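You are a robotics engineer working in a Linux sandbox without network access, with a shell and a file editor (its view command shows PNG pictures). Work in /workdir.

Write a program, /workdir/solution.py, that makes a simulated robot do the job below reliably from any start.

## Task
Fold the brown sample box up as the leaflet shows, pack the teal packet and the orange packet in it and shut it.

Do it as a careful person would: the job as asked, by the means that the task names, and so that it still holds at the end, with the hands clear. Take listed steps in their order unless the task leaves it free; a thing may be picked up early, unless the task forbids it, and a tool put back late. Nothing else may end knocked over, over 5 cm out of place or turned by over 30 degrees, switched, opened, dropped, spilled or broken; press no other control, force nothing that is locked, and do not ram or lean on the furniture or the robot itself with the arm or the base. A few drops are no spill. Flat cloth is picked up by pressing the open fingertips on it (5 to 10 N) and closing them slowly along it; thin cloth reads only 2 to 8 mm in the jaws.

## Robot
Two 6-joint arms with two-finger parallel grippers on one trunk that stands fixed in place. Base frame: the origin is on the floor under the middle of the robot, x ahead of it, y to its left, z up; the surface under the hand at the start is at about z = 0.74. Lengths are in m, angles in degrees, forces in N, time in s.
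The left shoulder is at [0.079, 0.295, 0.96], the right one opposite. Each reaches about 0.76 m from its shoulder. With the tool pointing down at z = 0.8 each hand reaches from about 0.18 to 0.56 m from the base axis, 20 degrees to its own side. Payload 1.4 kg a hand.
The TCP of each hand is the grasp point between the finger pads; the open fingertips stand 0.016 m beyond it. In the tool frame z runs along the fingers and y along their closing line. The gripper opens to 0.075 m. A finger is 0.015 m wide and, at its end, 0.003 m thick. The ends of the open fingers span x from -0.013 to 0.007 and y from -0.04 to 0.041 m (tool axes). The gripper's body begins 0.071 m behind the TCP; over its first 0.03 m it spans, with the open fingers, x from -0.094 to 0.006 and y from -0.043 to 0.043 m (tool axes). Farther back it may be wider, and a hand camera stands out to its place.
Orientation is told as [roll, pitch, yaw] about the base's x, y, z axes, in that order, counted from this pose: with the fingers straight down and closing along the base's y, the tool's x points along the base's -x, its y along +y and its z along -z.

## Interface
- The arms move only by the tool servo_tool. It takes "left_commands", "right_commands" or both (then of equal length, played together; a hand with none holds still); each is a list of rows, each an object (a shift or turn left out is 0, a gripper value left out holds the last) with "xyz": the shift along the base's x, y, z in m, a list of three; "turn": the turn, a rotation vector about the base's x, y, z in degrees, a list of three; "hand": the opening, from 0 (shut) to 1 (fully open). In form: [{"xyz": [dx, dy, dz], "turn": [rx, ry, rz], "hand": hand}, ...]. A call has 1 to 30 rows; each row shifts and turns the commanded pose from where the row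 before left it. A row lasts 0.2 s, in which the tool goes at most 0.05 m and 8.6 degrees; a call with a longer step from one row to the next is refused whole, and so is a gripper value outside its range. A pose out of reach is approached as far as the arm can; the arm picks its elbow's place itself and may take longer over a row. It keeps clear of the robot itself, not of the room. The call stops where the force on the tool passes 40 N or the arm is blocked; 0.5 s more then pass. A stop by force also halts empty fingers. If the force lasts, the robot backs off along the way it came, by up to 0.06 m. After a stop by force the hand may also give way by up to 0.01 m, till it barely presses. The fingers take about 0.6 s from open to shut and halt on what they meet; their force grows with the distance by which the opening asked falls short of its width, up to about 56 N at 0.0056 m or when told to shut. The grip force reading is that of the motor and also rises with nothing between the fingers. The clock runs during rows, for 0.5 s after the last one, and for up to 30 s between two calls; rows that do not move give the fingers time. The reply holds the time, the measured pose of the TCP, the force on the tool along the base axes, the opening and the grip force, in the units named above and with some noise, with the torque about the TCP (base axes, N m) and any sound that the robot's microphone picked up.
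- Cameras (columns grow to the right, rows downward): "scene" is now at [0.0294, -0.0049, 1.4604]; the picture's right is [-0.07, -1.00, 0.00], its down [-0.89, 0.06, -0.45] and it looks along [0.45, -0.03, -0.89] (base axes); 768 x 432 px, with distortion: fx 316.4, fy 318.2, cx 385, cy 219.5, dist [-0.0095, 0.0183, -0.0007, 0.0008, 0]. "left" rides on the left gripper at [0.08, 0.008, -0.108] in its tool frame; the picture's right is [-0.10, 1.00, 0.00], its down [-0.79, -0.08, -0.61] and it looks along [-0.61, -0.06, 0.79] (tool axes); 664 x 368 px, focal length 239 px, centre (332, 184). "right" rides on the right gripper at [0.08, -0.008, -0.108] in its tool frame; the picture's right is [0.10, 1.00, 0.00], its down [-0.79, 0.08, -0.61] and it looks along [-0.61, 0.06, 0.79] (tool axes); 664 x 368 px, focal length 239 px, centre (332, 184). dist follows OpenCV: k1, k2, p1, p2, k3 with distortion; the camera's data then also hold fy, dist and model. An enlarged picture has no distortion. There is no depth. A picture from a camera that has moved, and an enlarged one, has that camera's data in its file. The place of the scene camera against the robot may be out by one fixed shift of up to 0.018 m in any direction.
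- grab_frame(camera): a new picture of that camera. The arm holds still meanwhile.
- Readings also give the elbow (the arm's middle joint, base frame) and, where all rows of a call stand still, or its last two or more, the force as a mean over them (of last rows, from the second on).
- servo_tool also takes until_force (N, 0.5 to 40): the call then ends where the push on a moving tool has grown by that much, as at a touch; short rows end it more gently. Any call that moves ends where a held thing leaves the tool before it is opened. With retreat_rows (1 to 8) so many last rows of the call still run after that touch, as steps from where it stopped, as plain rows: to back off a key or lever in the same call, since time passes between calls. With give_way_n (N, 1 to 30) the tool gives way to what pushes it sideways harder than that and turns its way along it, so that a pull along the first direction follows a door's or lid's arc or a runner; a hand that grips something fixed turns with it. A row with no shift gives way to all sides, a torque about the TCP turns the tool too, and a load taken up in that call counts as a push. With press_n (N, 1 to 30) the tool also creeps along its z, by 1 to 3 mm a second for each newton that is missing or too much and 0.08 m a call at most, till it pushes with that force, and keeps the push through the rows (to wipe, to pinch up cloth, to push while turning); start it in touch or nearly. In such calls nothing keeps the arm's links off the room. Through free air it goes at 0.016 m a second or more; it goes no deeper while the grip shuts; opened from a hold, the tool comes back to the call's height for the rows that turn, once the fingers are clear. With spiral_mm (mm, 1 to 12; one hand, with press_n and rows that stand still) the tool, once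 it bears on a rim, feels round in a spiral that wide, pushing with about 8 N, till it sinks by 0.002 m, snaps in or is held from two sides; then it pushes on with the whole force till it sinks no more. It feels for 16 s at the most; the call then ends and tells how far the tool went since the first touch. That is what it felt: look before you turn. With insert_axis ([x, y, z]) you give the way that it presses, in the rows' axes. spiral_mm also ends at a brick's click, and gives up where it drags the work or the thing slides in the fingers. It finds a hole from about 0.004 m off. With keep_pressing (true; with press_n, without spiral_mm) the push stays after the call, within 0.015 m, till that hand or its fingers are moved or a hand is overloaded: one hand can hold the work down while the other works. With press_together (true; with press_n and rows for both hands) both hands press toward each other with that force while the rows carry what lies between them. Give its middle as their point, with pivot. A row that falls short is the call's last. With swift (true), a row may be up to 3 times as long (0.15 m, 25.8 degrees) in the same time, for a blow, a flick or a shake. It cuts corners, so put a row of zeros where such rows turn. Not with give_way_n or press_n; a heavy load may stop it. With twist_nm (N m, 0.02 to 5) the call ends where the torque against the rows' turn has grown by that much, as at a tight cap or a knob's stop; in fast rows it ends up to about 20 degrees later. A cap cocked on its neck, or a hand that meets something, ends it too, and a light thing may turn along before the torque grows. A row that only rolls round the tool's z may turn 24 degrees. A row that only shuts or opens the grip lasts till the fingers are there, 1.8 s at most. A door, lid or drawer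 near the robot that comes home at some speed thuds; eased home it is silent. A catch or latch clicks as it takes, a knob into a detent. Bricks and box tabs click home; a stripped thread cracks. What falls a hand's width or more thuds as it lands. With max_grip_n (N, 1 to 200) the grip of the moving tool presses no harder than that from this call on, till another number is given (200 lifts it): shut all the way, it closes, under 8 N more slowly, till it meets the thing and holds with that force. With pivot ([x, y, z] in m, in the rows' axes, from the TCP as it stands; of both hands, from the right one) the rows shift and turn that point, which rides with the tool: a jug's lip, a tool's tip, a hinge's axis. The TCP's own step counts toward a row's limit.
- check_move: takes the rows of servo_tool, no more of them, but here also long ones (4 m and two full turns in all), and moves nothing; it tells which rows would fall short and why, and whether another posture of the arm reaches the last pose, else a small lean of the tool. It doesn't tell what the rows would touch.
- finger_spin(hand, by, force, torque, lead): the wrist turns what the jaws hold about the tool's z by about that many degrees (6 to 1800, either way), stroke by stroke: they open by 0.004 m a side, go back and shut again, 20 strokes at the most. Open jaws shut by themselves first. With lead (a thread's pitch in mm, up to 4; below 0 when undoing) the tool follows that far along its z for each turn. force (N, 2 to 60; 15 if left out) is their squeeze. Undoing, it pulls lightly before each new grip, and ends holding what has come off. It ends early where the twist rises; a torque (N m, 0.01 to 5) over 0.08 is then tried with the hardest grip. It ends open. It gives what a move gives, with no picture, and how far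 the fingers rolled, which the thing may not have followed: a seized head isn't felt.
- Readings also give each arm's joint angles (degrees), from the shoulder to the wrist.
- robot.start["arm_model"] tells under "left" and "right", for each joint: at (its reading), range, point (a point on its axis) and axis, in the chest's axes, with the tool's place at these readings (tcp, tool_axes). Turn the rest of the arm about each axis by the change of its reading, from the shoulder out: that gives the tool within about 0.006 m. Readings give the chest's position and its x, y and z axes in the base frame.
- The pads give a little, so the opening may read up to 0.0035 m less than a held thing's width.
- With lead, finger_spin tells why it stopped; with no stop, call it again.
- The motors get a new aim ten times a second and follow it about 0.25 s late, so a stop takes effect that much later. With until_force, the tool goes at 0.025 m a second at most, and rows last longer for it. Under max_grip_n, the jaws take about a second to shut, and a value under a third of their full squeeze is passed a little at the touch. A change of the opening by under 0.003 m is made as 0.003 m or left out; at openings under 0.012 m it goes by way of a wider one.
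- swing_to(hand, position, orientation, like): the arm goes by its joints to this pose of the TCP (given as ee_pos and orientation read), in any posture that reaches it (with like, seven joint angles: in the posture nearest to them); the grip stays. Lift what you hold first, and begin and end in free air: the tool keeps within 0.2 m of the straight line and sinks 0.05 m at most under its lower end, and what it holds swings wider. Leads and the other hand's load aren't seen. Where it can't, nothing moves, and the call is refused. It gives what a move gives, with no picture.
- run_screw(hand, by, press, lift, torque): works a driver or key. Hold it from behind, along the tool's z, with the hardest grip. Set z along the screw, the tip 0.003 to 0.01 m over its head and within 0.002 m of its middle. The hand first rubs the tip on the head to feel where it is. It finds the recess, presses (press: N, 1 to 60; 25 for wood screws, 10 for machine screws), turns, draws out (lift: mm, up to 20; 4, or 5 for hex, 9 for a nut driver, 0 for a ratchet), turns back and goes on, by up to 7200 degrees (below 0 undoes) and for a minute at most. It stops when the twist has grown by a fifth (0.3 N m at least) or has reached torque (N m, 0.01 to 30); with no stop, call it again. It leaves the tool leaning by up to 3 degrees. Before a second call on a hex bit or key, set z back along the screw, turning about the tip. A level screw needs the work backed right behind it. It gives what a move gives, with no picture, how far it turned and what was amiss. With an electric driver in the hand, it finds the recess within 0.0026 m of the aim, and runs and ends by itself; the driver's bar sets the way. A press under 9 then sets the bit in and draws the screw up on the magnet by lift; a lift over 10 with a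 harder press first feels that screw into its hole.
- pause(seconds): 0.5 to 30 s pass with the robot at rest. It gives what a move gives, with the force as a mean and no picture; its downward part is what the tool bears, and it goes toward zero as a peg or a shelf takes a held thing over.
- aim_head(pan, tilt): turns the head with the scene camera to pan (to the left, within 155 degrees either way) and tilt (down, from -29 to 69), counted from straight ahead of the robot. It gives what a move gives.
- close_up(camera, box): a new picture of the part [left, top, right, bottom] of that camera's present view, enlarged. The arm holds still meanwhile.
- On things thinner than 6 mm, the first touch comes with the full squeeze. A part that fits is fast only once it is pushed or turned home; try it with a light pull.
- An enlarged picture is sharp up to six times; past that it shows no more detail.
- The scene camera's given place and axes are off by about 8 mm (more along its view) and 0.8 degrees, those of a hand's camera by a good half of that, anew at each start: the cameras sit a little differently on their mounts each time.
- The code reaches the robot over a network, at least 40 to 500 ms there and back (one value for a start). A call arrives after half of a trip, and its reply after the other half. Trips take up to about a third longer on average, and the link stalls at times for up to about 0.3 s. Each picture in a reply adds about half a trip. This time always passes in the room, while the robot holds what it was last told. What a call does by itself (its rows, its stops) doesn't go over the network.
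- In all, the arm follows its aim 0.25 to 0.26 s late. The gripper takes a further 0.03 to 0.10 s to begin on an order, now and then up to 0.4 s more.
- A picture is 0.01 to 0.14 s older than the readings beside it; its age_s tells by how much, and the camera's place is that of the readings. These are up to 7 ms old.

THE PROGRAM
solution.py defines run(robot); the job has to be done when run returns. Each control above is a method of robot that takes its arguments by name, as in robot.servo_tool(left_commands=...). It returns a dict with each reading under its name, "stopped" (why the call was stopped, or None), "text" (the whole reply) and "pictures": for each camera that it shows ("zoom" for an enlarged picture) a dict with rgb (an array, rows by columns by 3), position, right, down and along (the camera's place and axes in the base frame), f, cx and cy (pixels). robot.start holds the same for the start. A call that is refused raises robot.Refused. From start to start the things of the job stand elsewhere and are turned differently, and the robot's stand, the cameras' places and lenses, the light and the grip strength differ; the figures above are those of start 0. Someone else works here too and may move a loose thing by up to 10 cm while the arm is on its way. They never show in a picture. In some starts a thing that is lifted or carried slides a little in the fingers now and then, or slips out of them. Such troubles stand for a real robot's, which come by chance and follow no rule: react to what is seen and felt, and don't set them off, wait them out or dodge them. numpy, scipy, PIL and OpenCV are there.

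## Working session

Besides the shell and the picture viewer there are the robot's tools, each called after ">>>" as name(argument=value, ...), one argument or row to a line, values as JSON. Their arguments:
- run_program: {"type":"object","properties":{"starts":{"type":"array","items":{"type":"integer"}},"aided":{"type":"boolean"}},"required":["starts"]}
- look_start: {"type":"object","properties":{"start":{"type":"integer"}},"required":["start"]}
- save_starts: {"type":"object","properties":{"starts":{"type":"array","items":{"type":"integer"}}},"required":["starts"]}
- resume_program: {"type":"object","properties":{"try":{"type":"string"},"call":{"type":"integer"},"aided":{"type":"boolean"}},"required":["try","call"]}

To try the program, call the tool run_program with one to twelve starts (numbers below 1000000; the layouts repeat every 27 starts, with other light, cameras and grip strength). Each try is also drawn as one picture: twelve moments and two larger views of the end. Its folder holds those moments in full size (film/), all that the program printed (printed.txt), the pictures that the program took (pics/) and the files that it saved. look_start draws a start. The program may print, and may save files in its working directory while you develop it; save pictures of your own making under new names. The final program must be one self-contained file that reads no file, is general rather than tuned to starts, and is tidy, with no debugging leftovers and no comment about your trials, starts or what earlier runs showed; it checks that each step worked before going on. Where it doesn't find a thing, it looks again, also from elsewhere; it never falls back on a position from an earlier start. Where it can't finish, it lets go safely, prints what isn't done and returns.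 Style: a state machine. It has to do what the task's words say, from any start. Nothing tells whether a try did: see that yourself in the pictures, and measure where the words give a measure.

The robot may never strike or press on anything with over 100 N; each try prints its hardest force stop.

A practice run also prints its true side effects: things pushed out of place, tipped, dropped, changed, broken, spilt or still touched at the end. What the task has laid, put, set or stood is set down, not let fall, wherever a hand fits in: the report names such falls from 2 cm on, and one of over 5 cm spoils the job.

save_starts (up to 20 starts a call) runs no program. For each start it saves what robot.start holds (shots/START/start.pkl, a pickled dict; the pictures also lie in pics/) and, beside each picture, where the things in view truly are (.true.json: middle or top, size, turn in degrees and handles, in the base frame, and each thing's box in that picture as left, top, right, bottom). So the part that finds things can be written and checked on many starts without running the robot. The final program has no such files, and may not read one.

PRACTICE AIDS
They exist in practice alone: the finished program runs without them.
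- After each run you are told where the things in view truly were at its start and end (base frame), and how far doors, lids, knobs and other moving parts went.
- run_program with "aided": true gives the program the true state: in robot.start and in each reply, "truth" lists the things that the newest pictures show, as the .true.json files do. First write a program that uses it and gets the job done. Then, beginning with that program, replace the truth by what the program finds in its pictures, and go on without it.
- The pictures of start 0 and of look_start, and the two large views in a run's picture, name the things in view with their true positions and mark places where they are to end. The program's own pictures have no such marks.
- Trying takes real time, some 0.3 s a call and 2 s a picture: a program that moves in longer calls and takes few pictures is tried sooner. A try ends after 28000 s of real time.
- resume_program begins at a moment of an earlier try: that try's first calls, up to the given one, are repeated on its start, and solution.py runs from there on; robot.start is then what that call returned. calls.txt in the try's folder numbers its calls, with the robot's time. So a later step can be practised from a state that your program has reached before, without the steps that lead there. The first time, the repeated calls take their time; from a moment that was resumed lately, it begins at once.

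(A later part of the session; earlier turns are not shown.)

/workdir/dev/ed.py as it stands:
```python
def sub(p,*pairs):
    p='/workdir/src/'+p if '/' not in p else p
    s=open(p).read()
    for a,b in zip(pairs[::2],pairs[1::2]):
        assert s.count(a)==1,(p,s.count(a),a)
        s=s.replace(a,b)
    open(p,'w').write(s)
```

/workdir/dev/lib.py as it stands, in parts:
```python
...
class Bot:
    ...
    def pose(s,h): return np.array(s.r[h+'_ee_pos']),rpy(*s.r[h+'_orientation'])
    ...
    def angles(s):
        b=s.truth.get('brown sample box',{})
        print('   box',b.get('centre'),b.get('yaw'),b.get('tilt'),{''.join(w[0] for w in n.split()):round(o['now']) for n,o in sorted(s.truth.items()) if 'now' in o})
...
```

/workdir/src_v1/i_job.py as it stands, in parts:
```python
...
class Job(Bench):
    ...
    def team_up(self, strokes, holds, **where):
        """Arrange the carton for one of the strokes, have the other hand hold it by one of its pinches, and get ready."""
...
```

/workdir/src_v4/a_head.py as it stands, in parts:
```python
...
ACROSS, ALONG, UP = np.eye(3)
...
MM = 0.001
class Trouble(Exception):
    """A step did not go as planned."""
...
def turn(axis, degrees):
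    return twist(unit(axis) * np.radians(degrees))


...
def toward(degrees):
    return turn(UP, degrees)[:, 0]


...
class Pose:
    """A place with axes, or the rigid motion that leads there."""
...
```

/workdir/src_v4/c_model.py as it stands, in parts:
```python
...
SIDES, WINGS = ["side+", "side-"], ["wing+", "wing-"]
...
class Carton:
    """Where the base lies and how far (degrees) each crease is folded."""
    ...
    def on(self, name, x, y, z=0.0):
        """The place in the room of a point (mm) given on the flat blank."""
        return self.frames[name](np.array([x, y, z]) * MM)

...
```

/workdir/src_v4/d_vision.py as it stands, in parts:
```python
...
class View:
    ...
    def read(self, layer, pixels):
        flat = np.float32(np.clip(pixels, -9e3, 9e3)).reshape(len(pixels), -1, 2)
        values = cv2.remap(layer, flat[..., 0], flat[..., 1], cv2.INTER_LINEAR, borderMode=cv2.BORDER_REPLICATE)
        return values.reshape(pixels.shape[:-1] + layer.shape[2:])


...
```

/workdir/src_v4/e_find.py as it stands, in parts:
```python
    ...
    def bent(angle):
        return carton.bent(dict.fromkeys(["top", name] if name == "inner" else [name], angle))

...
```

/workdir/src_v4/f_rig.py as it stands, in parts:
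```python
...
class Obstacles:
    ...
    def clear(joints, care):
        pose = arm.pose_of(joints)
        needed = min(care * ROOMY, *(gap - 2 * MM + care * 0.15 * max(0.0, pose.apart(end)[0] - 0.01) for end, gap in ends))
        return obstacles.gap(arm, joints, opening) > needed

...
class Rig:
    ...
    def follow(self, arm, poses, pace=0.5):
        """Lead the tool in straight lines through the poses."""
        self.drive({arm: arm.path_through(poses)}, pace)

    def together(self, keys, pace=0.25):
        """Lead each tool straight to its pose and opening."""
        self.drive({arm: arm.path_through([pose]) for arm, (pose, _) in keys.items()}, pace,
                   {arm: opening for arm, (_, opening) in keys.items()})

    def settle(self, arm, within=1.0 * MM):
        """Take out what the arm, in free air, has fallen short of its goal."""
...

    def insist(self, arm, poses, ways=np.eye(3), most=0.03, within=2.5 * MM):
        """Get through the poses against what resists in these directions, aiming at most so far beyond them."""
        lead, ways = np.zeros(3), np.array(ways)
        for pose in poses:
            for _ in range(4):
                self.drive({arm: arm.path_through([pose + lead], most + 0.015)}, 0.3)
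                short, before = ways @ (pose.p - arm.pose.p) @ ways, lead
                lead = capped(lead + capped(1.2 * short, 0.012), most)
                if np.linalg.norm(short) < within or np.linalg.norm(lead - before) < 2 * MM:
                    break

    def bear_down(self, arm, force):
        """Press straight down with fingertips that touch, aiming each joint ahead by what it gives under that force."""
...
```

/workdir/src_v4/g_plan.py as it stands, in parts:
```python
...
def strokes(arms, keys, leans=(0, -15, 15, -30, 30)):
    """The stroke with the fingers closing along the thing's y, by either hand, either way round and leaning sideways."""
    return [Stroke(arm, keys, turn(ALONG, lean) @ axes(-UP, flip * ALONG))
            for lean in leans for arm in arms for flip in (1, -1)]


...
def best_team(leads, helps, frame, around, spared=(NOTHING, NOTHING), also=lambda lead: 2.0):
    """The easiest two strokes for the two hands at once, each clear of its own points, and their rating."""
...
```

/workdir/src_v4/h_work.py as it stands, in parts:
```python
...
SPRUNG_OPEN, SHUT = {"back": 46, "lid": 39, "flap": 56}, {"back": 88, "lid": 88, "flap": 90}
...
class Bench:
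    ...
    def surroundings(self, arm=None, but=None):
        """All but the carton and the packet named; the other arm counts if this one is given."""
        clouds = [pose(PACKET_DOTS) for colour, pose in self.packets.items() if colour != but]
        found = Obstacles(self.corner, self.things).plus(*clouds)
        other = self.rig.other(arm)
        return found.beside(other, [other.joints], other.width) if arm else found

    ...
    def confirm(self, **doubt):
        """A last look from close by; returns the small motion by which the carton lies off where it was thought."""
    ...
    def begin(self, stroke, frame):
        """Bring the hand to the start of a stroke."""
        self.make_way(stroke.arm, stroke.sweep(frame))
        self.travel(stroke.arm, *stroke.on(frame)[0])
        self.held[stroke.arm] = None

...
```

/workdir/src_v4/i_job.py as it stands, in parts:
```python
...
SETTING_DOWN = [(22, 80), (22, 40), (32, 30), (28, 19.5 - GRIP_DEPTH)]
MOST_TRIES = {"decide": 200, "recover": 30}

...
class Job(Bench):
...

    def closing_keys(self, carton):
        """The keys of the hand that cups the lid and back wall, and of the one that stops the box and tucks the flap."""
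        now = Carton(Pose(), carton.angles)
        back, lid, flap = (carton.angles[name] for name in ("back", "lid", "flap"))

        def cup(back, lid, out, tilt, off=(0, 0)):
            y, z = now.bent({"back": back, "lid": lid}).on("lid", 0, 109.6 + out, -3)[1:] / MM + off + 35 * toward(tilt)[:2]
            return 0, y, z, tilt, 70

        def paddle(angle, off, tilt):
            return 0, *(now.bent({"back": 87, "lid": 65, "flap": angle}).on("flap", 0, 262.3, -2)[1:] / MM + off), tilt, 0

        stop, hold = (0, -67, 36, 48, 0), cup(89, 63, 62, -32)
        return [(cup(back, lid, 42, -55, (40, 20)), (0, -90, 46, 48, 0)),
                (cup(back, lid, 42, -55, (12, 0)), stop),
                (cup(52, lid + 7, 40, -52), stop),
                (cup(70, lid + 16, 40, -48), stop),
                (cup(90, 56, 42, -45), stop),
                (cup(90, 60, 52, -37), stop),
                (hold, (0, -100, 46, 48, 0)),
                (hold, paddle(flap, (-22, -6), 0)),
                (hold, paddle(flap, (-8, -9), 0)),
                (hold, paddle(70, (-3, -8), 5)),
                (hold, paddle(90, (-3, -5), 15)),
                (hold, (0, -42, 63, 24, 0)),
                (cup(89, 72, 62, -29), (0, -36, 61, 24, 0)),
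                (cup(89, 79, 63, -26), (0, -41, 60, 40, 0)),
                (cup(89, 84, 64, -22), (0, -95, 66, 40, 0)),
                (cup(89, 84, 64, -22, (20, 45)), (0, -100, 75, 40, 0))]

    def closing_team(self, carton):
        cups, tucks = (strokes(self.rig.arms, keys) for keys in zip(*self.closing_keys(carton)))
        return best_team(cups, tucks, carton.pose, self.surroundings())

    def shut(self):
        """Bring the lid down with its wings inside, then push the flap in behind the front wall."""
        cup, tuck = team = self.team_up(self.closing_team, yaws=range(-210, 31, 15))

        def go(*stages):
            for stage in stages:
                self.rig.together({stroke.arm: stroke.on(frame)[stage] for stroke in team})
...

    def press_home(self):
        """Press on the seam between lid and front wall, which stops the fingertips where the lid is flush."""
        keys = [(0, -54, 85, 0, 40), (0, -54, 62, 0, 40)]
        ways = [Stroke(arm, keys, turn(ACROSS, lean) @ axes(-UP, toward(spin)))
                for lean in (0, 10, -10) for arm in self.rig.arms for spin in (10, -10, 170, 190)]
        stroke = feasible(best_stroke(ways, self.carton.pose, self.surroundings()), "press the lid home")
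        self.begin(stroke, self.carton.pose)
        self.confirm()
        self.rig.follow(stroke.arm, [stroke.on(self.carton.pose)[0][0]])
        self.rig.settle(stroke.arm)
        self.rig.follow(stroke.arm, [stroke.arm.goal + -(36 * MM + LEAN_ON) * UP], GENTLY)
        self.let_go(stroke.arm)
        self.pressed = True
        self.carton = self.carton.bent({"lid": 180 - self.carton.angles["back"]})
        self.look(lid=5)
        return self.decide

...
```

```bash
cd /workdir && sed -n 1,110p src/e_find.py; sed -n 150,284p src/d_vision.py
```

```text
# ---------------------------------------------------------------- finding things

CELL = 4 * MM
MAP_X, MAP_Y = np.arange(0.0, 1.1, CELL), np.arange(-0.6, 0.7, CELL)
MAP = np.dstack([*np.meshgrid(MAP_X, MAP_Y, indexing="ij"), np.full((len(MAP_X), len(MAP_Y)), TABLE)])
PACKET = np.array([48, 75, 18]) * MM
PACKET_CORNERS = np.array(list(itertools.product((-0.5, 0.5), repeat=3))) * PACKET
PACKET_DOTS = np.array(list(itertools.product(*(steps(-h, h, 10 * MM) for h in PACKET / 2))))
COLOURS = ("teal", "orange")


def from_above(view, layer):
    """A layer of the view drawn on the map of the table's plane, and where the view shows that plane."""
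    pixels = view.project(MAP.reshape(-1, 3))[0].reshape(*MAP.shape[:2], 2)
    return view.read(layer, pixels), view.shows(pixels) & (view.read(view.screen, pixels) > 5)


def brown_places(carton, view, turns, reach=2.0):
    """For each of these turns of the carton, how well and where within reach it covers the brown of the view best."""
    card, shown = from_above(view, view.card)
    margin, found = 90, []
    padded = cv2.copyMakeBorder(np.float32((card - 0.5) * shown), *[margin] * 4, cv2.BORDER_CONSTANT)
    near = np.linalg.norm((MAP - carton.pose.p)[..., :2], axis=2) < reach
    for angle in turns:
        turned = carton.moved(Pose.about(carton.pose.p, UP, angle))
        shape = np.zeros((2 * margin + 1,) * 2, np.float32)
        for name in NAMES:
            shadow = view.onto(view.project(turned.corners([name]))[0], TABLE) - carton.pose.p
            cv2.fillPoly(shape, [np.int32(np.round(shadow[:, 1::-1] / CELL + margin))], 1.0)
        match = cv2.matchTemplate(padded, 2 * shape - cv2.dilate(shape, np.ones((11, 11))), cv2.TM_CCORR)
        cell = np.unravel_index(np.where(near, match, -np.inf).argmax(), match.shape)
        found.append((match[cell], turned.moved(Pose((MAP[cell] - carton.pose.p) * [1, 1, 0]))))
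    return [place for _, place in sorted(found, key=lambda pair: -pair[0])]


def brown_guesses(carton, view):
    """Where in the whole view the carton may lie, one guess for each way round."""
    places = brown_places(carton, view, range(0, 360, 4))
    return [places[0], next(place for place in places if place.pose.apart(places[0].pose)[1] > 90)]


def scanned(carton, views, name, doubt):
    """The carton with this crease at the angle that the views bear out best.

    The narrow top of the front wall is taken to be bent as much as the inner wall.
    """
    names = set(NAMES) - set(carried_by("top") if name == "front" and "inner" in doubt else [])

    def bent(angle):
        return carton.bent(dict.fromkeys(["top", name] if name == "inner" else [name], angle))

    def rate(angle):
        shown = evidence(bent(angle), views, names=names, slack=2.5)
        return shown - min(0.7 * ((angle - carton.angles[name]) / doubt[name]) ** 2, 3.0)

    return bent(max(range(-8, 117, 3), key=rate))


def measured(expected, views, doubt):
    """The best fit of a carton that is expected so; the first view is that of the scene camera."""
    doubt = {"shift": (0.015, 0.015, 0), "turn": (0, 0, 6), "drift": 1.0, **doubt}
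    creases = [name for name in HINGES if doubt.get(name, 0) > 4]

    def fit_from(guess):
        fit = Fit(Fit(guess, views[:1], doubt, (14, 9, 6, 4)).carton, views, doubt, (10, 7, 4, 3))
        guess = Carton(fit.carton.pose, expected.angles)
        for name in creases:
            guess = scanned(guess, views, name, doubt)
        return Fit(guess, views, {**doubt, **dict.fromkeys(creases, 4)}, (7, 5, 3, 2, 1.5, 1.5))

    fits = [fit_from(expected)]
    guess = brown_places(fits[0].carton, views[0], range(-32, 33, 4), 0.14)[0]
    if np.dot(guess.pose.apart(fits[0].carton.pose), [100, 0.1]) > 1:
        fits.append(fit_from(guess))
    return max(fits, key=lambda fit: fit.evidence)


def table_corner(view, carton):
    """The x of the table's front edge and the y of its right edge, from where its light top ends."""
    light = from_above(view, view.tint[..., 0])[0]
    middle = carton.at(0, 0)

    def edge(strip, places, low, high):
        rise = np.percentile(strip[4:] - strip[:-4], 60, axis=1)
        rise = np.where((places[2:-2] > low) & (places[2:-2] < high), np.maximum(rise, 0), 0)
        near = np.abs(np.arange(len(rise)) - rise.argmax()) < 5
        return np.average(places[2:-2][near], weights=rise[near] ** 2 + 1e-9)

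    right = edge(light[(MAP_X > 0.32) & (MAP_X < 0.5)].T, MAP_Y, middle[1] - 0.45, middle[1])
    front = edge(light[:, (MAP_Y > right) & (MAP_Y < 0.3)], MAP_X, 0.1, middle[0])
    return front, right


def other_things(view, corner, known):
    """Points on all that stands on the table besides the known bodies, taken as half as tall as it looks long."""
    tint, shown = from_above(view, view.tint)
    light = np.uint8(np.clip(tint[..., 0] * 45, 0, 255))
    odd = np.abs(np.float32(light) - cv2.medianBlur(light, 31)) > 0.33 * 45
    odd |= np.linalg.norm(tint[..., 1:], axis=2) > 0.3
    covered = np.zeros(odd.shape, np.uint8)
    for body in known:
        flat = view.onto(view.project(body)[0], TABLE)
        cv2.fillConvexPoly(covered, cv2.convexHull(np.int32((flat - MAP[0, 0])[:, 1::-1] / CELL)), 1)
    odd &= shown & (cv2.dilate(covered, np.ones((9, 9))) == 0)
    odd &= (MAP[..., 0] > corner[0] + 0.03) & (MAP[..., 1] > corner[1] + 0.02)
    odd = cv2.morphologyEx(np.uint8(odd), cv2.MORPH_CLOSE, np.ones((9, 9)))
    points = [np.zeros((0, 3))]
    for contour in cv2.findContours(odd, cv2.RETR_EXTERNAL, cv2.CHAIN_APPROX_NONE)[0]:
        crease = MARK_HINGE >= 0
        pixels, depth = view.project(place)
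        keep = view.shows(pixels) & (depth > 0.03) & (depth < view.read(view.screen, pixels))
        keep &= ~crease | (bend > 25)
        if wanted is not None:
            keep &= wanted
        ids = np.flatnonzero(keep)
        skip = np.array([MARK_PANEL[ids], np.where(crease[ids], MARK_PARENT[ids], -1)])
        lifted = place[ids] - view.position
        ids = ids[first_hits(frames, view.position, lifted, skip, 1.2 * MM) > 1 - 2.5 * MM / depth[ids]]

        R, place, pixels, crease = R[ids], place[ids], pixels[ids], crease[ids]
        along, out = np.einsum("nij,nj->ni", R, MARK_ALONG[ids]), np.einsum("nij,nj->ni", R, MARK_OUT[ids])
        sight = view.position - place
        face = R[:, :, 2] * np.sign((R[:, :, 2] * sight).sum(1))[:, None]
        tangent = view.project(place + along * MM)[0] - pixels
        scale = view.f[0] * MM / depth[ids]
        self.length = np.linalg.norm(tangent, axis=1)
        tangent /= self.length[:, None] + 1e-9
        normal = tangent[:, ::-1] * [1, -1]

        def across(offset):
            return ((view.project(place + offset)[0] - pixels) * normal).sum(1)

        normal *= np.where(across(out * MM) < 0, -1, 1)[:, None]
        near, far = across(face * HALF), across(-face * HALF)
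        beyond = view.rays(pixels + normal * (np.maximum(4 * scale, 3))[:, None])
        self.free = np.isinf(first_hits(frames, view.position, beyond, rim=MM))
        self.inner = np.where(crease & self.free, 1.5 * scale, near)
        self.outer = np.where(crease, self.inner, np.maximum(near, far))
        self.weight = np.where(crease & ~self.free, 0.4, 1.0) * np.minimum(self.length / scale * 1.5, 1)
        self.ids, self.place, self.pixels, self.depth = ids, place, pixels, depth[ids]
        self.tangent, self.normal, self.scale = tangent, normal, scale

    def likeness(self, view, offsets):
        """How much (0 to 1) the picture looks like each edge, when shifted across itself by the offsets."""
        def strip(shift):
            across = (offsets[None] + shift[:, None])[..., None, None] * self.normal[:, None, None]
            sideways = np.array([-1.0, -0.5, 0.0, 0.5, 1.0])[:, None] * (self.tangent * np.minimum(
                2.5 * self.length, 6)[:, None])[:, None, None]
            return view.read(view.layers, self.pixels[:, None, None] + across + sideways).mean(2)

        def contrast(a, b):
            change = np.linalg.norm((a - b)[..., :3] * [1, 1.5, 1.5], axis=-1)
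            return change ** 2 / (change ** 2 + 0.2 ** 2)

        inside, outside = strip(self.inner - 3), strip(self.outer + 3)
        edge = (contrast(strip(self.inner - 1), strip(self.inner + 1))
                + contrast(strip(self.outer - 1), strip(self.outer + 1))) / 2
        card = np.maximum(inside[..., 3], 0.15)
        return card * np.where(self.free[:, None], (0.15 + 0.85 * edge) * (1 - 0.85 * outside[..., 3]),
                               edge * (0.5 + 0.5 * outside[..., 3]))

    def pull(self, view, reach):
        """For each edge the shift (pixels) to its likeliest place within about reach, and the trust in it."""
        count = int(np.ceil(2.5 * reach / 0.75))
        offsets = np.arange(-count, count + 1) * 0.75
        like = self.likeness(view, offsets)
        shown = view.shows(self.pixels[:, None] + offsets[None, :, None] * self.normal[:, None])
        odds = like ** 3 * shown * np.exp(-0.5 * (offsets / reach) ** 2)
        total = odds.sum(1) + 1e-9
        shift = odds @ offsets / total
        spread = odds @ offsets ** 2 / total - shift ** 2
        return shift, self.weight * total / (total + 0.1) * reach ** 2 / (reach ** 2 + spread)

    def slopes(self, view):
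        """Pixels across each edge per metre that its point moves in the room."""
        local = (self.place - view.position) @ view.R
        g = self.normal * view.f / self.depth[:, None]
        return np.column_stack([g, -(g * local[:, :2]).sum(1) / self.depth]) @ view.R.T


def agreement(carton, views, names=NAMES, slack=1.5):
    """The mean likeness of the edges that should show, and their number."""
    wanted = np.isin(MARK_PANEL, [NAMES.index(n) for n in names])
    total = count = 0.0
    for view in views:
        outline = Outline(carton, view, wanted)
        if len(outline.ids):
            like = outline.likeness(view, np.linspace(-slack, slack, 1 + 2 * int(np.ceil(slack)))).max(1)
            total += like @ outline.weight
            count += outline.weight.sum()
    return total / (count + 1e-6), count


def evidence(carton, views, **options):
    """How much more the carton's edges look like edges than they would by chance."""
    match, count = agreement(carton, views, **options)
    return (match - CHANCE) * count


class Fit:
    """A carton whose edges are fitted to views, coarsely first, with the drift of each view's arm.

    doubt gives the standard error of the first guess: "shift" (m) and "turn" (degrees) along the
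    room's axes, degrees under a crease's name, and "drift" as a share of the usual one.
    """

    def __init__(self, first, views, doubt, reaches=(8, 6, 4, 3, 2, 1.5, 1.5)):
        sigma = np.concatenate([np.broadcast_to(doubt.get("shift", 0.0), 3),
                                np.radians(np.broadcast_to(doubt.get("turn", 0.0), 3)),
                                np.radians([doubt.get(n, 0.0) for n in HINGES]),
                                np.tile(DRIFT * doubt.get("drift", 0.0), len(views))]) + 1e-7
        own, state = 6 + len(HINGES), np.zeros(len(sigma))
        self.carton, self.views, self.drifts = first, views, np.zeros((len(views), 6))
        for reach in reaches:
            H, g = np.diag(sigma ** -2.0), -state / sigma ** 2
            for k, view in enumerate(self.swayed()):
                outline = Outline(self.carton, view)
                if len(outline.ids):
                    shift, trust = outline.pull(view, reach)
                    J, used = self.slopes(outline, view), np.r_[:own, own + 6 * k:own + 6 * k + 6]
                    weight = trust / (2.0 + 0.3 * reach ** 2)
                    H[np.ix_(used, used)] += J.T @ (J * weight[:, None])
                    g[used] += J.T @ (shift * weight)
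            state = state + np.linalg.solve(H, g)
            self.carton = Carton(Pose(first.pose.p + state[:3], twist(state[3:6]) @ first.pose.R),
                                 {n: first.angles[n] + np.degrees(a) for n, a in zip(HINGES, state[6:])})
            self.drifts = state[own:].reshape(-1, 6)
        self.covariance = np.linalg.inv(H)
        self.match, self.count = agreement(self.carton, self.swayed())
        self.evidence = (self.match - CHANCE) * self.count

    def swayed(self):
        for view, drift in zip(self.views, self.drifts):
            view.sway(drift)
        return self.views

    def slopes(self, outline, view):
        """Pixels across each edge for a change of the carton's pose, of each crease and of the camera's drift."""
        slope = outline.slopes(view)
        creases = [(np.cross(axis, outline.place - pivot) * slope).sum(1) for pivot, axis in map(self.carton.hinge, HINGES)]
        return np.hstack([slope, np.cross(outline.place - self.carton.pose.p, slope),
                          np.transpose(creases) * MOVED_BY[outline.ids],
                          -np.hstack([slope, np.cross(outline.place - view.position, slope)]) @ view.play])
```

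```bash
cd /workdir && cat dev/off.py; cat dev/build.py; sed -n 110,169p src/g_plan.py
```

```text
"""offline: whole program + harness, with checkpoints"""
import glob,pickle,sys,json,time
for f in sorted(glob.glob('/workdir/src/*.py')): exec(compile(open(f).read(),f,'exec'))
MAXT=3;RESUME=GOTO=STOP=None
exec(compile(open('/workdir/dev/harness.py').read(),'harness','exec'))
st0=pickle.load(open('/workdir/shots/0/start.pkl','rb'));L,Rt=Arm('left',st0),Arm('right',st0)
def ck(f): return pickle.load(open(glob.glob('/workdir/runs/'+f+'*')[0],'rb'))[0]
def obs(f): return pickle.load(open(glob.glob('/workdir/runs/'+f+'*')[0],'rb'))
def draw(carton,view,col=(0,255,0),im=None,k=1):
    if im is None: im=cv2.resize(view.rgb[...,::-1].copy(),None,fx=k,fy=k)
    o=Outline(carton,view)
    for p,n,t,a,b,fr in zip(o.pixels,o.normal,o.tangent,o.inner,o.outer,o.free):
        for d in {a,b}:
            q=(p+n*d+.5)*k-.5
            cv2.line(im,tuple(np.int32((q-t*1.5)*16)),tuple(np.int32((q+t*1.5)*16)),col if fr else (255,255,0),1,cv2.LINE_AA,4)
    return im
def mont(ims,cols,f='/workdir/pics/m.png',size=None):
    size=size or ims[0].shape[1::-1]
    ims=[cv2.resize(i,size,interpolation=cv2.INTER_AREA) for i in ims];ims+=[np.zeros_like(ims[0])]*(-len(ims)%cols)
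    cv2.imwrite(f,np.vstack([np.hstack(ims[k:k+cols]) for k in range(0,len(ims),cols)]))
def posed(arm,pose,w=PINCHED):
    a=Arm(arm.name,st0);a.joints=a.wanted=a.joints_for(pose);a.pose=pose;a.width=a.opening=w;return a
def bodies(arm,pose,w=PINCHED): return np.vstack(arm.bodies(arm.joints_for(pose),w))
def fmt(r): return '   --    ' if r[0] is None else f'{r[1]:5.2f} '+str(r[0].choice).replace(' ','')
def cyl(x,y,r=.028,h=.055): return np.array([[x+r*np.cos(a),y+r*np.sin(a),TABLE+z] for a in np.arange(0,6.28,.5) for z in(.01,.03,h)])
def fix(views):
    for v in views:
        v.play=np.zeros((6,6))
        if v.arm:
            a=v.arm;a.__dict__.setdefault('drift',np.zeros(6));a.joints=v.joints;a.pose=a.pose_of(a.joints);v.play=a.play_of(v.position)
    return views
#!/usr/bin/env python3
"""build.py [final] [truth] [ck=FILE] [goto=STATE] [stop=STATE] [x=EXTRA.py]"""
import sys,glob,base64,zlib
a=dict((x.split('=')+[True])[:2] for x in sys.argv[1:])
s=''.join(open(f).read() for f in sorted(glob.glob('/workdir/src/*.py')))
if 'final' not in a:
    r=[]
    for c in a['ck'].split(',') if 'ck' in a else []:
        d,n=c.split('/');d=glob.glob(f'/workdir/runs/{d}*')[0];f=glob.glob(f'{d}/ck_{int(n):04d}*')[-1]
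        t=[float(l.split()[1]) for l in open(d+'/calls.txt') if l.split()[0]==n][0];print(f,t)
        r.append((t,base64.b64encode(zlib.compress(open(f,'rb').read())).decode()))
    s+=f"\nMAXT={a.get('maxt',3)}\nRESUME={r!r}\nGOTO={a.get('goto')!r}\nSTOP={a.get('stop')!r}\n"+open('/workdir/dev/harness.py').read()
    if 'x' in a: s+='\n'+open(a['x']).read()
compile(s,'solution.py','exec');open('/workdir/solution.py','w').write(s)
            best, top = option, score
            if top >= enough:
                break
    return best, top


def feasible(rated, purpose):
    """The option, provided that its rating will do."""
    option, score = rated
    if score < FEASIBLE:
        raise Trouble(f"there is no way to {purpose}")
    return option


def best_pinch(options, cartons, obstacles, standing=None, enough=1.2):
    """The easiest pinch that leads the carton through these states, after being taken on the standing one."""
    cartons = through(cartons, 9)
    checked = [*cartons[-1:0:-3], cartons[0]]
    during = [obstacles.plus(options[0].clear_of(carton)) for carton in checked]
    before = standing and obstacles.plus(standing.dots())
    released = cartons[-1].bent({options[0].name: min(cartons[-1].angles[options[0].name], 100)})

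    def rate(pinch, floor):
        score = min(2.0, 0.5 + spare(pinch.arm.joints_for(pinch.on(released).back(RUN_UP))) / 8)
        for carton in checked + cartons:
            score = min(score, spare(pinch.arm.joints_for(pinch.on(carton))) / 8)
            if score <= floor:
                return score
        stages = [(pinch.on(carton), PINCHED, rest) for carton, rest in zip(checked, during)]
        if standing:
            entry = pinch.entry(standing, cartons[0])
            stages += [(entry.back(way), AJAR, before) for way in (0, RUN_UP / 2, RUN_UP)]
        return min(score, ease(pinch.arm, stages, floor))

    return easiest(options, rate, enough)


def best_stroke(options, frame, obstacles, enough=1.2):
    return easiest(options, lambda stroke, floor: stroke.rate(frame, obstacles, floor), enough)


def best_helper(helps, arm, postures, opening, frame, around):
    """The easiest stroke for the other hand while this arm is in these postures."""
    return best_stroke([stroke for stroke in helps if stroke.arm is not arm], frame, around.beside(arm, postures, opening))


def best_team(leads, helps, frame, around, spared=(NOTHING, NOTHING), also=lambda lead: 2.0):
    """The easiest two strokes for the two hands at once, each clear of its own points, and their rating."""
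    helpers = {}

    def rate(stroke, floor):
        score = stroke.rate(frame, around.plus(spared[0]), floor)
        if score > max(floor, 0.0):
            helpers[stroke], room = best_helper(helps, stroke.arm, stroke.sweep(frame), stroke.keys[0][4] * MM,
                                                frame, around.plus(spared[1]))
            score = min(score, room)
        return min(score, also(stroke)) if score > max(floor, 0.0) else score

    lead, score = easiest(leads, rate, 0.9)
    return (lead, helpers.get(lead)), score
```

```bash
cd /workdir && cat > /tmp/e.py <<'EOF'
import sys; sys.path.insert(0,'dev')
from ed import sub
sub('f_rig.py','''    def insist(self, arm, poses, ways=np.eye(3), most=0.03, within=2.5 * MM):
        """Get through the poses against what resists in these directions, aiming at most so far beyond them."""
        lead, ways = np.zeros(3), np.array(ways)
''','''    def insist(self, arm, poses, ways=np.eye(3), most=0.03, within=2.5 * MM, lead=np.zeros(3)):
        """Get through the poses against what resists in these directions; returns the lead that the aim then has."""
        ways = np.array(ways)
''','''                if np.linalg.norm(short) < within or np.linalg.norm(lead - before) < 2 * MM:
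                    break
''','''                if np.linalg.norm(short) < within or np.linalg.norm(lead - before) < 2 * MM:
                    break
        return before
''')
s=open('src/i_job.py').read()
a=s.index('    def closing_keys(');b=s.index('    def press_home(')
s=s[:a]+'''    def closing_keys(self, carton):
        """The keys of the hand that cups the lid and back wall, and of the one that stops the box and tucks the flap.

        The second hand's inner finger guides the flap like a shoehorn while its outer finger stops the front wall.
        """
        now = Carton(Pose(), carton.angles)
        back, lid, flap = (carton.angles[name] for name in ("back", "lid", "flap"))

        def cup(back, lid, out, tilt, off=(0, 0)):
            y, z = now.bent({"back": back, "lid": lid}).on("lid", 0, 109.6 + out, -3)[1:] / MM + off + 35 * toward(tilt)[:2]
            return 0, y, z, tilt, 70

        def horn(y, z, tilt):
            return 0, *([y, z] - 11 * toward(tilt)[:2]), tilt, 22

        def paddle(angle, off, tilt):
            return horn(*now.bent({"back": 87, "lid": 65, "flap": angle}).on("flap", 0, 262.3, -2)[1:] / MM + off, tilt)

        stop, hold = (0, -67, 36, 48, 0), cup(89, 61, 60, -33)
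        return [(cup(back, lid, 42, -55, (40, 20)), (0, -90, 46, 48, 0)),
                (cup(back, lid, 42, -55, (12, 0)), stop),
                (cup(52, lid + 7, 40, -52), stop),
                (cup(70, lid + 16, 40, -48), stop),
                (cup(90, 56, 42, -45), stop),
                (cup(90, 60, 52, -37), stop),
                (hold, (0, -100, 46, 48, 0)),
                (hold, paddle(flap, (-22, -6), 0)),
                (hold, paddle(flap, (-8, -9), 0)),
                (hold, paddle(70, (-3, -8), 5)),
                (hold, paddle(90, (-3, -5), 15)),
                (hold, horn(-42, 61, 24)),
                (cup(89, 66, 64, -30), horn(-42, 59, 32)),
                (cup(89, 77, 64, -26), horn(-45, 58, 42)),
                (cup(89, 80, 64, -25), horn(-68, 80, 42)),
                (cup(89, 86, 64, -22), horn(-90, 80, 42)),
                (cup(89, 86, 64, -22, (20, 45)), horn(-95, 85, 42))]

    def closing_team(self, carton):
        cups, tucks = (strokes(self.rig.arms, keys) for keys in zip(*self.closing_keys(carton)))
        return best_team(cups, tucks, carton.pose, self.surroundings())

    def shut(self):
        """Bring the lid down with its wings inside, then tuck the flap in behind the front wall."""
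        cup, tuck = team = self.team_up(self.closing_team, yaws=range(-210, 31, 15))

        def go(*stages):
            for stage in stages:
                self.rig.together({stroke.arm: stroke.on(self.carton.pose)[stage] for stroke in team})
                self.rig.settle(cup.arm, 3 * MM)

        for stroke in team:
            self.begin(stroke, self.carton.pose)
        self.confirm()
        go(0)
        self.rig.settle(tuck.arm)
        self.unsure = LID_ASTRAY
        go(*range(1, 7))
        self.carton = self.carton.bent({"back": 88, "lid": 57})
        self.tuck_in(cup, tuck)
        go(15, 16)
        self.held.clear()
        self.pressed = False
        self.carton = self.carton.bent(SHUT)
        self.look(back=3, lid=10)
        if self.carton.gape > 16:
            self.unsure = LID_ASTRAY
            raise Trouble("the lid has sprung open")
        return self.decide

    def tuck_in(self, cup, tuck):
        """Push the flap over the front wall and slide it down the finger, which leaves once the flap is seen inside."""
        def key(stroke, stage):
            return stroke.on(self.carton.pose)[stage][0]

        def look(**doubt):
            self.look(back=5, lid=10, **doubt)
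            self.unsure = {**LID_ASTRAY, **dict.fromkeys(WINGS, 8)}

        for _ in range(2):
            self.rig.together({tuck.arm: tuck.on(self.carton.pose)[7]})
            self.rig.settle(tuck.arm, 2 * MM)
            look()
        if self.carton.gape > 47:
            raise Trouble("a wing has caught on the side of the box")
        inward = [self.carton.pose.R @ turn(ACROSS, 24) @ ALONG]
        self.rig.follow(tuck.arm, [key(tuck, stage) for stage in (8, 9, 10)], 0.25)
        push, press = self.rig.insist(tuck.arm, [key(tuck, 11)], inward), np.zeros(3)
        for stage, lid in ((12, 64), (13, 74), (13, 76), (13, 76)):
            press = self.rig.insist(cup.arm, [key(cup, stage)], [UP], 0.045, lead=press)
            push = self.rig.insist(tuck.arm, [key(tuck, stage)], inward, lead=push)
            self.carton = self.carton.bent({"lid": lid, "flap": 110})
            look(flap=15)
            if self.carton.gape < 18 and self.carton.angles["flap"] > 85:
                self.rig.together({cup.arm: (key(cup, 14) + press / 2, cup.arm.opening), tuck.arm: tuck.on(self.carton.pose)[14]})
                return
        raise Trouble("the flap does not slide in")

'''+s[b:]
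s=s.replace('MOST_TRIES = {','LID_ASTRAY = {"back": 30, "lid": 30, "flap": 60}\nMOST_TRIES = {')
s=s.replace('''        keys = [(0, -54, 85, 0, 40), (0, -54, 62, 0, 40)]''','''        keys = [(0, -51, 85, 0, 40), (0, -51, 62, 0, 40)]''').replace('for spin in (10, -10, 170, 190)]','for spin in (22, -22, 158, 202)]')
open('src/i_job.py','w').write(s)
sub('e_find.py','range(-8, 117, 3)','range(-14, 132, 3)')
EOF
python3 /tmp/e.py && python3 dev/build.py maxt=2 x=dev/x.py ck=083_start49/869,083_start34/935,083_start31/948,083_start15/950 && head -3 runs/083_start49/calls.txt
```

```text
/workdir/runs/083_start49/ck_0869_shut.pkl 1831.7
/workdir/runs/083_start34/ck_0935_shut.pkl 1787.0
/workdir/runs/083_start31/ck_0948_shut.pkl 1719.5
/workdir/runs/083_start15/ck_0950_shut.pkl 2085.6
1 1.1 s swing_to
2 2.9 s swing_to
3 4.2 s aim_head
```

>>> resume_program(
  try="083_start49",
  call=869,
  aided=true,
)

```text
start 49: the program ran to its end; ended at 2086 s after 150 calls; force stops 0; side effects: none; picture: runs/084_start49/film.png
truly, at the start (base frame, m): brown sample box middle [0.385, -0.028, 0.741], turned -97.0 degrees; teal packet middle [0.303, 0.211, 0.749], turned 120.0 degrees; brown sample box inside top [0.387, -0.028, 0.743], turned -97.0 degrees; orange packet middle [0.445, 0.185, 0.749], turned 98.0 degrees; brown sample box right front ear middle [0.286, -0.111, 0.741], turned to -0.0 degrees (shut 90.0, open 0.0); brown sample box front wall middle [0.3, -0.017, 0.741], turned to -0.0 degrees (shut 90.0, open 0.0); brown sample box right side middle [0.372, -0.123, 0.741], turned to -0.0 degrees (shut 90.0, open 0.0); brown sample box wall top middle [0.273, -0.013, 0.741], turned to -0.0 degrees (shut 90.0, open 0.0); brown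 sample box inner wall middle [0.246, -0.01, 0.741], turned to 0.0 degrees (shut 90.0, open 0.0); brown sample box right back ear middle [0.457, -0.134, 0.741], turned to 0.0 degrees (shut 90.0, open 0.0); brown sample box back wall middle [0.47, -0.039, 0.741], turned to -0.0 degrees (shut 90.0, open 0.0); brown sample box left front ear middle [0.311, 0.078, 0.741], turned to -0.0 degrees (shut 90.0, open 0.0); brown sample box left side middle [0.397, 0.067, 0.741], turned to -0.0 degrees (shut 90.0, open 0.0); brown sample box left back ear middle [0.482, 0.056, 0.741], turned to 0.0 degrees (shut 90.0, open 0.0); brown sample box right lid wing middle [0.541, -0.134, 0.741], turned to 0.0 degrees (shut 90.0, open 0.0); brown sample box lid middle [0.55, -0.05, 0.741], turned to -0.0 degrees (shut 90.0, open 0.0)
truly, at the end (base frame, m): brown sample box middle [0.432, -0.076, 0.741], turned -154.0 degrees; blue shorts middle [0.494, 0.581, 0.773], its own corners (two of the hem, then the upper outer ends) [[0.448, 0.591, 0.741], [0.457, 0.462, 0.741], [0.561, 0.463, 0.746], [0.587, 0.611, 0.742]], the middle of its top edge [0.514, 0.505, 0.741], 18% lying open; spool of white cord middle [0.45, 0.31, 0.763], turned -180.0 degrees; brown sample box right back ear middle [0.419, -0.148, 0.765], turned to 89.4 degrees (shut 90.0, open 0.0)
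truly, parts that move: brown sample box right front ear turns from 90 (shut) to 0 (open) degrees: -0 at the start, -12.9 to 151 on the way, 89.6 at the end; brown sample box front wall turns from 90 (shut) to 0 (open) degrees: -0 at the start, -0 to 91.2 on the way, 89.5 at the end; brown sample box right side turns from 90 (shut) to 0 (open) degrees: -0 at the start, -0 to 142.6 on the way, 90.1 at the end; brown sample box wall top turns from 90 (shut) to 0 (open) degrees: -0 at the start, -0 to 97.1 on the way, 80.5 at the end; brown sample box inner wall turns from 90 (shut) to 0 (open) degrees: 0 at the start, 0 to 107 on the way, 98.5 at the end; brown sample box right back ear turns from 90 (shut) to 0 (open) degrees: 0 at the start, -13.2 to 153 on the way, 89.4 at the end; brown sample box back wall turns from 90 (shut) to 0 (open) degrees: -0 at the start, -1.3 to 90.6 on the way, 87.4 at the end; brown sample box left front ear turns from 90 (shut) to 0 (open) degrees: -0 at the start, -11.4 to 157 on the way, 89.6 at the end
TROUBLE [927] shut: the lid has sprung open []
TRUE [89.5, 80.5, 98.5, 87.4, 92.0, 87.6] [[33.0, 12.0, 11.0], [-26.0, 7.0, 11.0]]
END 1019 real=2215 shut recover shut press_home finish | ('(436,-76) yaw -153.3 b=89 l=89 fl=90 w+=97 w-=104', 'gape', np.float64(1.9))
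```

>>> resume_program(
  try="083_start34",
  call=935,
  aided=true,
)

```text
start 34: the program ran to its end; ended at 2180 s after 234 calls; force stops 0; side effects: none; picture: runs/085_start34/film.png
truly, at the start (base frame, m): brown sample box middle [0.444, -0.117, 0.741], turned -79.0 degrees; teal packet middle [0.347, 0.073, 0.749], turned -172.0 degrees; brown sample box inside top [0.446, -0.117, 0.743], turned -79.0 degrees; orange packet middle [0.627, 0.088, 0.749], turned -152.0 degrees; brown sample box inner wall middle [0.307, -0.145, 0.741], turned to 0.0 degrees (shut 90.0, open 0.0); brown sample box wall top middle [0.334, -0.14, 0.741], turned to -0.0 degrees (shut 90.0, open 0.0); brown sample box front wall middle [0.36, -0.134, 0.741], turned to -0.0 degrees (shut 90.0, open 0.0); brown sample box right front ear middle [0.378, -0.228, 0.741], turned to -0.0 degrees (shut 90.0, open 0.0); brown sample box left front ear middle [0.34, -0.041, 0.741], turned to -0.0 degrees (shut 90.0, open 0.0); brown sample box right side middle [0.463, -0.211, 0.741], turned to -0.0 degrees (shut 90.0, open 0.0); brown sample box left side middle [0.426, -0.024, 0.741], turned to -0.0 degrees (shut 90.0, open 0.0); brown sample box back wall middle [0.529, -0.101, 0.741], turned to -0.0 degrees (shut 90.0, open 0.0); brown sample box right back ear middle [0.547, -0.194, 0.741], turned to 0.0 degrees (shut 90.0, open 0.0); brown sample box left back ear middle [0.509, -0.007, 0.741], turned to 0.0 degrees (shut 90.0, open 0.0); blue shorts middle [0.544, 0.48, 0.773], its own corners (two of the hem, then the upper outer ends) [[0.498, 0.491, 0.741], [0.507, 0.362, 0.741], [0.612, 0.362, 0.746], [0.637, 0.511, 0.742]], the middle of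 its top edge [0.564, 0.405, 0.741], 18% lying open; brown sample box lid middle [0.608, -0.085, 0.741], turned to -0.0 degrees (shut 90.0, open 0.0)
truly, at the end (base frame, m): brown sample box middle [0.372, -0.039, 0.741], turned -173.0 degrees; blue shorts middle [0.544, 0.48, 0.773], its own corners (two of the hem, then the upper outer ends) [[0.498, 0.491, 0.741], [0.507, 0.362, 0.741], [0.612, 0.362, 0.746], [0.637, 0.511, 0.742]], the middle of its top edge [0.564, 0.405, 0.741], 18% lying open; spool of white cord middle [0.5, 0.21, 0.763], turned 180.0 degrees
truly, parts that move: brown sample box inner wall turns from 90 (shut) to 0 (open) degrees: 0 at the start, 0 to 105.9 on the way, 96.6 at the end; brown sample box wall top turns from 90 (shut) to 0 (open) degrees: -0 at the start, -0 to 97.6 on the way, 82.4 at the end; brown sample box front wall turns from 90 (shut) to 0 (open) degrees: -0 at the start, -0.1 to 90.8 on the way, 89.4 at the end; brown sample box right front ear turns from 90 (shut) to 0 (open) degrees: -0 at the start, -13.3 to 151.3 on the way, 89.6 at the end; brown sample box left front ear turns from 90 (shut) to 0 (open) degrees: -0 at the start, -17.8 to 153.1 on the way, 89.6 at the end; brown sample box right side turns from 90 (shut) to 0 (open) degrees: -0 at the start, -0 to 142.8 on the way, 91 at the end; brown sample box left side turns from 90 (shut) to 0 (open) degrees: -0 at the start, -0 to 144.3 on the way, 89.2 at the end; brown sample box back wall turns from 90 (shut) to 0 (open) degrees: -0 at the start, -1.3 to 90.6 on the way, 87.4 at the end
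TROUBLE [992] shut: the lid has sprung open []
TROUBLE [1060] shut: the lid has sprung open []
TRUE [89.4, 82.4, 96.6, 87.4, 92.4, 87.2] [[38.0, -6.0, 10.0], [-22.0, -5.0, 10.0]]
END 1169 real=3063 shut recover shut recover shut press_home finish | ('(380,-49) yaw -173.7 b=89 l=89 fl=90 w+=98 w-=104', 'gape', np.float64(1.4))
```

```bash
cd /workdir; grep -v -E "hist|insist" runs/084_start49/log.txt | cut -c1-170 | awk '!/ S /||/\[(9[0-9]|8[0-9]|7[0-9]), (5|6|7|8|9)[0-9],/' | head -90
```

```text
 [875] look m=0.55/564 moved 1,0 err 3.5 0.9 0.4 l[,2,,2,-2] r[,1,-1,,1]
 [887] S [ 0 -2  0] 0 tilt 0 [90, 53, 52, 99, 103] r[-3 48 58][-3  2  2] l[  0 -68  36][ 0 -1  0]
 [889] S [  0 -12   0] 0 tilt 0 [89, 54, 52, 99, 103] r[-2 40 62][-2 -1  0] l[   0 -100   46][0 0 0]
 [891] S [  0 -14   0] -1 tilt 0 [88, 54, 52, 99, 103] r[-2 40 62][-2 -1  0] l[   0 -106   83][0 0 2]
 [895] look m=0.59/390 moved 14,0 err 3.6 0.6 0.6 b=90/88 l=52/54 l[-1,,0,,3] r[-2,-1,,1]
 [896] S [  0 -14   0] -1 tilt 0 [88, 53, 52, 99, 103] r[ 1 52 63][-2 -2  1] l[   1 -107   82][ 1 -1  1]
 [900] look m=0.59/406 moved 0,0 err 3.4 0.9 0.6 b=90/88 l=52/53 l[,0,,0,-2] r[,2,-1,,1]
 [901] S [  0 -15   0] -1 tilt 0 [88, 54, 65, 99, 103] r[-2 53 63][-1 -2  1] l[  0 -76  58][ 0 -6 -1]
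 [902] S [  0 -15   0] -1 tilt 0 [87, 54, 76, 99, 103] r[-2 54 63][-1 -1  1] l[  2 -64  50][  2 -12  -7]
 [903] S [  0 -15   0] -1 tilt 0 [86, 55, 81, 99, 103] r[-2 56 64][-1  1  2] l[  2 -61  49][  2 -20 -12]
 [904] S [  0 -15   0] -1 tilt 0 [85, 54, 90, 99, 103] r[-2 58 65][-1  3  3] l[  2 -55  49][  2 -25 -17]
 [905] S [  0 -15   0] -1 tilt 0 [85, 53, 94, 99, 103] r[-2 58 66][-1  3  4] l[  2 -53  50][  2 -28 -18]
 [906] S [ -1 -18   0] 0 tilt 0 [90, 52, 109, 99, 103] r[-3 47 66][-3 11  6] l[  2 -54  49][  2 -29 -19]
 [907] S [ -2 -18   0] 0 tilt 0 [91, 52, 109, 99, 103] r[-4 46 65][-4 10 12] l[  2 -55  48][  2 -30 -20]
 [908] S [ -2 -19   0] 0 tilt 0 [91, 52, 109, 99, 103] r[-5 45 64][-5  9 16] l[  1 -56  48][  1 -31 -20]
 [909] S [ -3 -20   0] 0 tilt 0 [91, 57, 114, 99, 103] r[-6 41 59][-6  5 16] l[  1 -56  48][  1 -31 -20]
 [910] S [ -4 -18   0] 1 tilt 0 [91, 59, 112, 99, 103] r[-6 42 58][-6  6 15] l[  2 -55  46][  2 -30 -19]
 [913] look m=0.59/368 moved 6,2 err 3.2 1.1 0.7 b=92/91 l=59/59 fl=113/112 l[0,4,1] r[-1,-1,,2]
 [914] S [ -5 -18   0] 1 tilt 0 [91, 72, 120, 99, 103] r[-1 40 49][-1  8 15] l[  1 -55  46][  0 -31 -21]
 [915] S [ -6 -14   0] 3 tilt 0 [90, 77, 120, 99, 103] r[-3 37 47][-3  5 13] l[  3 -51  42][  2 -24 -20]
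 [918] look m=0.62/344 moved 5,1 err 3.8 1.0 0.3 b=92/90 l=77/77 fl=124/120 l[,0,,0,-2] r[2,0,1]
 [919] S [ -6 -14   0] 3 tilt 0 [89, 77, 97, 99, 103] r[-4 34 49][-4  2  9] l[  1 -77  71][ 1 -1 -2]
 [920] S [ -5 -18   0] 3 tilt 0 [90, 80, 97, 99, 103] r[-4 29 47][-4 -2  3] l[  0 -97  74][0 1 1]
 [923] S [ -4 -18   0] 3 tilt 0 [78, 59, 71, 99, 103] r[ 6 52 82][ 6  1 -7] l[   2 -103   77][ 2  0 -1]
 [927] look m=0.53/501 moved 5,0 err 3.9 0.5 0.4 b=80/76 l=57/59 fl=90/71 l[,0,-1,-1] r[-2,,1,,1]
TROUBLE [927] shut: the lid has sprung open []
     l err [-1.7 -0.2 -0.3] [0.1 0.1 0.1] w 0.0219 F [3.3, -1.7, -3.2]
     r err [-1.9  1.  -0.6] [-0.1  0.3  0.2] w 0.07 F [-2.9, -2.4, -1.3]
shut: the lid has sprung open
=== 927 t=1913 real=1961 recover (422,-81) yaw -163.3 b=76 l=59 fl=71 w+=99 w-=103
 [937] look m=0.58/559 moved 0,0 err 3.2 0.5 0.1 b=52/51 l=47/47 fl=70/71 l[0,3,1] r[,1,-1,,4]
=== 937 t=1942 real=2002 shut (422,-81) yaw -163.2 b=51 l=47 fl=71 w+=99 w-=103
 [942] look m=0.60/461 moved 0,0 err 3.3 0.5 0.3 l[,0,,0,-2] r[-1,-2,,1]
 [953] S [0 1 0] 0 tilt 0 [76, 53, 71, 99, 103] r[-1 78 52][-1  2  2] l[  0 -68  35][ 0 -1 -1]
 [955] S [0 1 0] 0 tilt 0 [88, 60, 70, 99, 103] r[-1 54 50][-1  1  1] l[ -1 -68  35][-1 -1 -1]
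 [956] S [0 1 0] 0 tilt 0 [89, 62, 70, 99, 103] r[-1 47 57][-1  1  1] l[ -1 -68  35][-1 -1 -1]
 [957] S [ 1 -4  0] 0 tilt 0 [87, 63, 70, 99, 103] r[ 0 41 61][ 0  0 -1] l[   2 -102   44][ 2 -2 -2]
 [959] S [ 1 -4  0] 0 tilt 0 [86, 64, 70, 99, 103] r[ 0 41 62][0 0 0] l[  -2 -100   70][-2  0  0]
 [962] look m=0.58/311 moved 4,0 err 4.1 0.6 0.2 b=88/86 l=62/64 l[-2,,1,,3] r[0,0,1]
 [963] S [ 1 -4  0] 0 tilt 0 [86, 64, 70, 99, 103] r[-1 42 62][ 1 -1  0] l[   1 -102   68][ 1 -2 -2]
 [967] look m=0.57/318 moved 1,0 err 3.8 1.5 0.5 b=87/86 l=63/64 l[-1,-1,-3] r[-1,-2,,1]
 [968] S [ 1 -5  0] 0 tilt 0 [84, 67, 76, 99, 103] r[ 0 45 62][ 0 -1  0] l[  1 -74  58][ 1 -4 -1]
 [969] S [ 1 -4  0] 0 tilt 0 [84, 67, 91, 99, 103] r[ 0 45 62][ 0 -1  0] l[  1 -63  51][  1 -11  -6]
 [970] S [ 1 -4  0] 0 tilt 0 [84, 67, 98, 99, 103] r[ 0 45 62][ 0 -1  0] l[  2 -58  48][  2 -17 -13]
 [971] S [ 1 -4  0] 0 tilt 0 [84, 67, 103, 99, 103] r[ 0 45 62][ 0 -1  0] l[  2 -54  48][  2 -21 -17]
 [972] S [ 0 -4  0] 0 tilt 0 [84, 67, 106, 99, 103] r[ 0 46 62][0 0 0] l[  2 -52  49][  2 -24 -18]
 [973] S [-4 -5  0] 4 tilt 0 [85, 66, 108, 99, 103] r[-6 42 65][-6  6  5] l[  2 -53  49][  2 -25 -18]
 [974] S [-6 -5  0] 6 tilt 0 [85, 66, 108, 99, 103] r[-9 41 65][-9  5 10] l[  2 -53  49][  2 -25 -18]
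 [975] S [-7 -6  0] 6 tilt 0 [85, 69, 109, 99, 103] r[-10  40  61][-10   4  11] l[  2 -53  48][  2 -25 -19]
 [976] S [-7 -4  0] 6 tilt 0 [86, 69, 109, 99, 103] r[-10  41  61][-10   5  11] l[  2 -51  46][  2 -24 -18]
 [979] look m=0.58/306 moved 8,6 err 4.2 -0.1 0.2 b=89/86 l=67/69 fl=111/109 l[1,2,1] r[0,1,1]
 [980] S [-11  -2   0] 8 tilt 0 [86, 79, 114, 99, 103] r[-9 36 51][-9  4 10] l[  1 -54  50][  0 -22 -18]
 [981] S [-13   3   0] 9 tilt 0 [87, 81, 112, 99, 103] r[-10  40  49][-10   8   8] l[  2 -50  43][ -1 -21 -18]
 [984] look m=0.60/303 moved 8,3 err 3.9 0.4 0.4 b=90/87 l=79/81 fl=118/112 l[-1,-1,-3] r[,0,-2,,1]
 [985] S [-14   0   0] 10 tilt 0 [86, 82, 93, 99, 103] r[-5 33 49][-5  1  6] l[ -2 -77  73][-2 -1  0]
 [986] S [-14   0   0] 10 tilt 0 [87, 84, 93, 99, 103] r[-4 32 48][-4  1  4] l[  1 -97  74][1 1 1]
 [991] S [-12  -2   0] 10 tilt 0 [87, 87, 91, 99, 103] r[ 6 51 82][ 6  0 -7] l[  -1 -101   81][-1  2  3]
 [996] look m=0.60/306 moved 5,1 err 4.1 0.3 0.2 l=87/87 l[-1,-1,,1] r[-1,,3,-1]
=== 996 t=2031 real=2161 press_home (432,-76) yaw -153.4 b=87 l=87 fl=91 w+=99 w-=103
 [1001] look m=0.66/156 moved 0,0 err 4.1 0.5 0.4 r[,0,,0,-1]
 [1010] look m=0.65/184 moved 0,0 err 4.1 0.4 0.3 l=88/92 r[,1,-1,,0]
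=== 1010 t=2056 real=2188 finish (432,-76) yaw -153.4 b=87 l=92 fl=88 w+=99 w-=103
 [1014] held 3 (432,-76) yaw -153.4 b=87 l=92 fl=88 w+=99 w-=103
 [1017] look m=0.64/306 moved 0,0 err 4.0 0.4 0.1 l=89/92 r[1,1,3]
=== 1019 t=2086 real=2215 end (432,-76) yaw -154.0 b=87 l=92 fl=88 w+=99 w-=103
TRUE [89.5, 80.5, 98.5, 87.4, 92.0, 87.6] [[33.0, 12.0, 11.0], [-26.0, 7.0, 11.0]]
END 1019 real=2215 shut recover shut press_home finish | ('(436,-76) yaw -153.3 b=89 l=89 fl=90 w+=97 w-=104', 'gape', np.float64(1.9))
```

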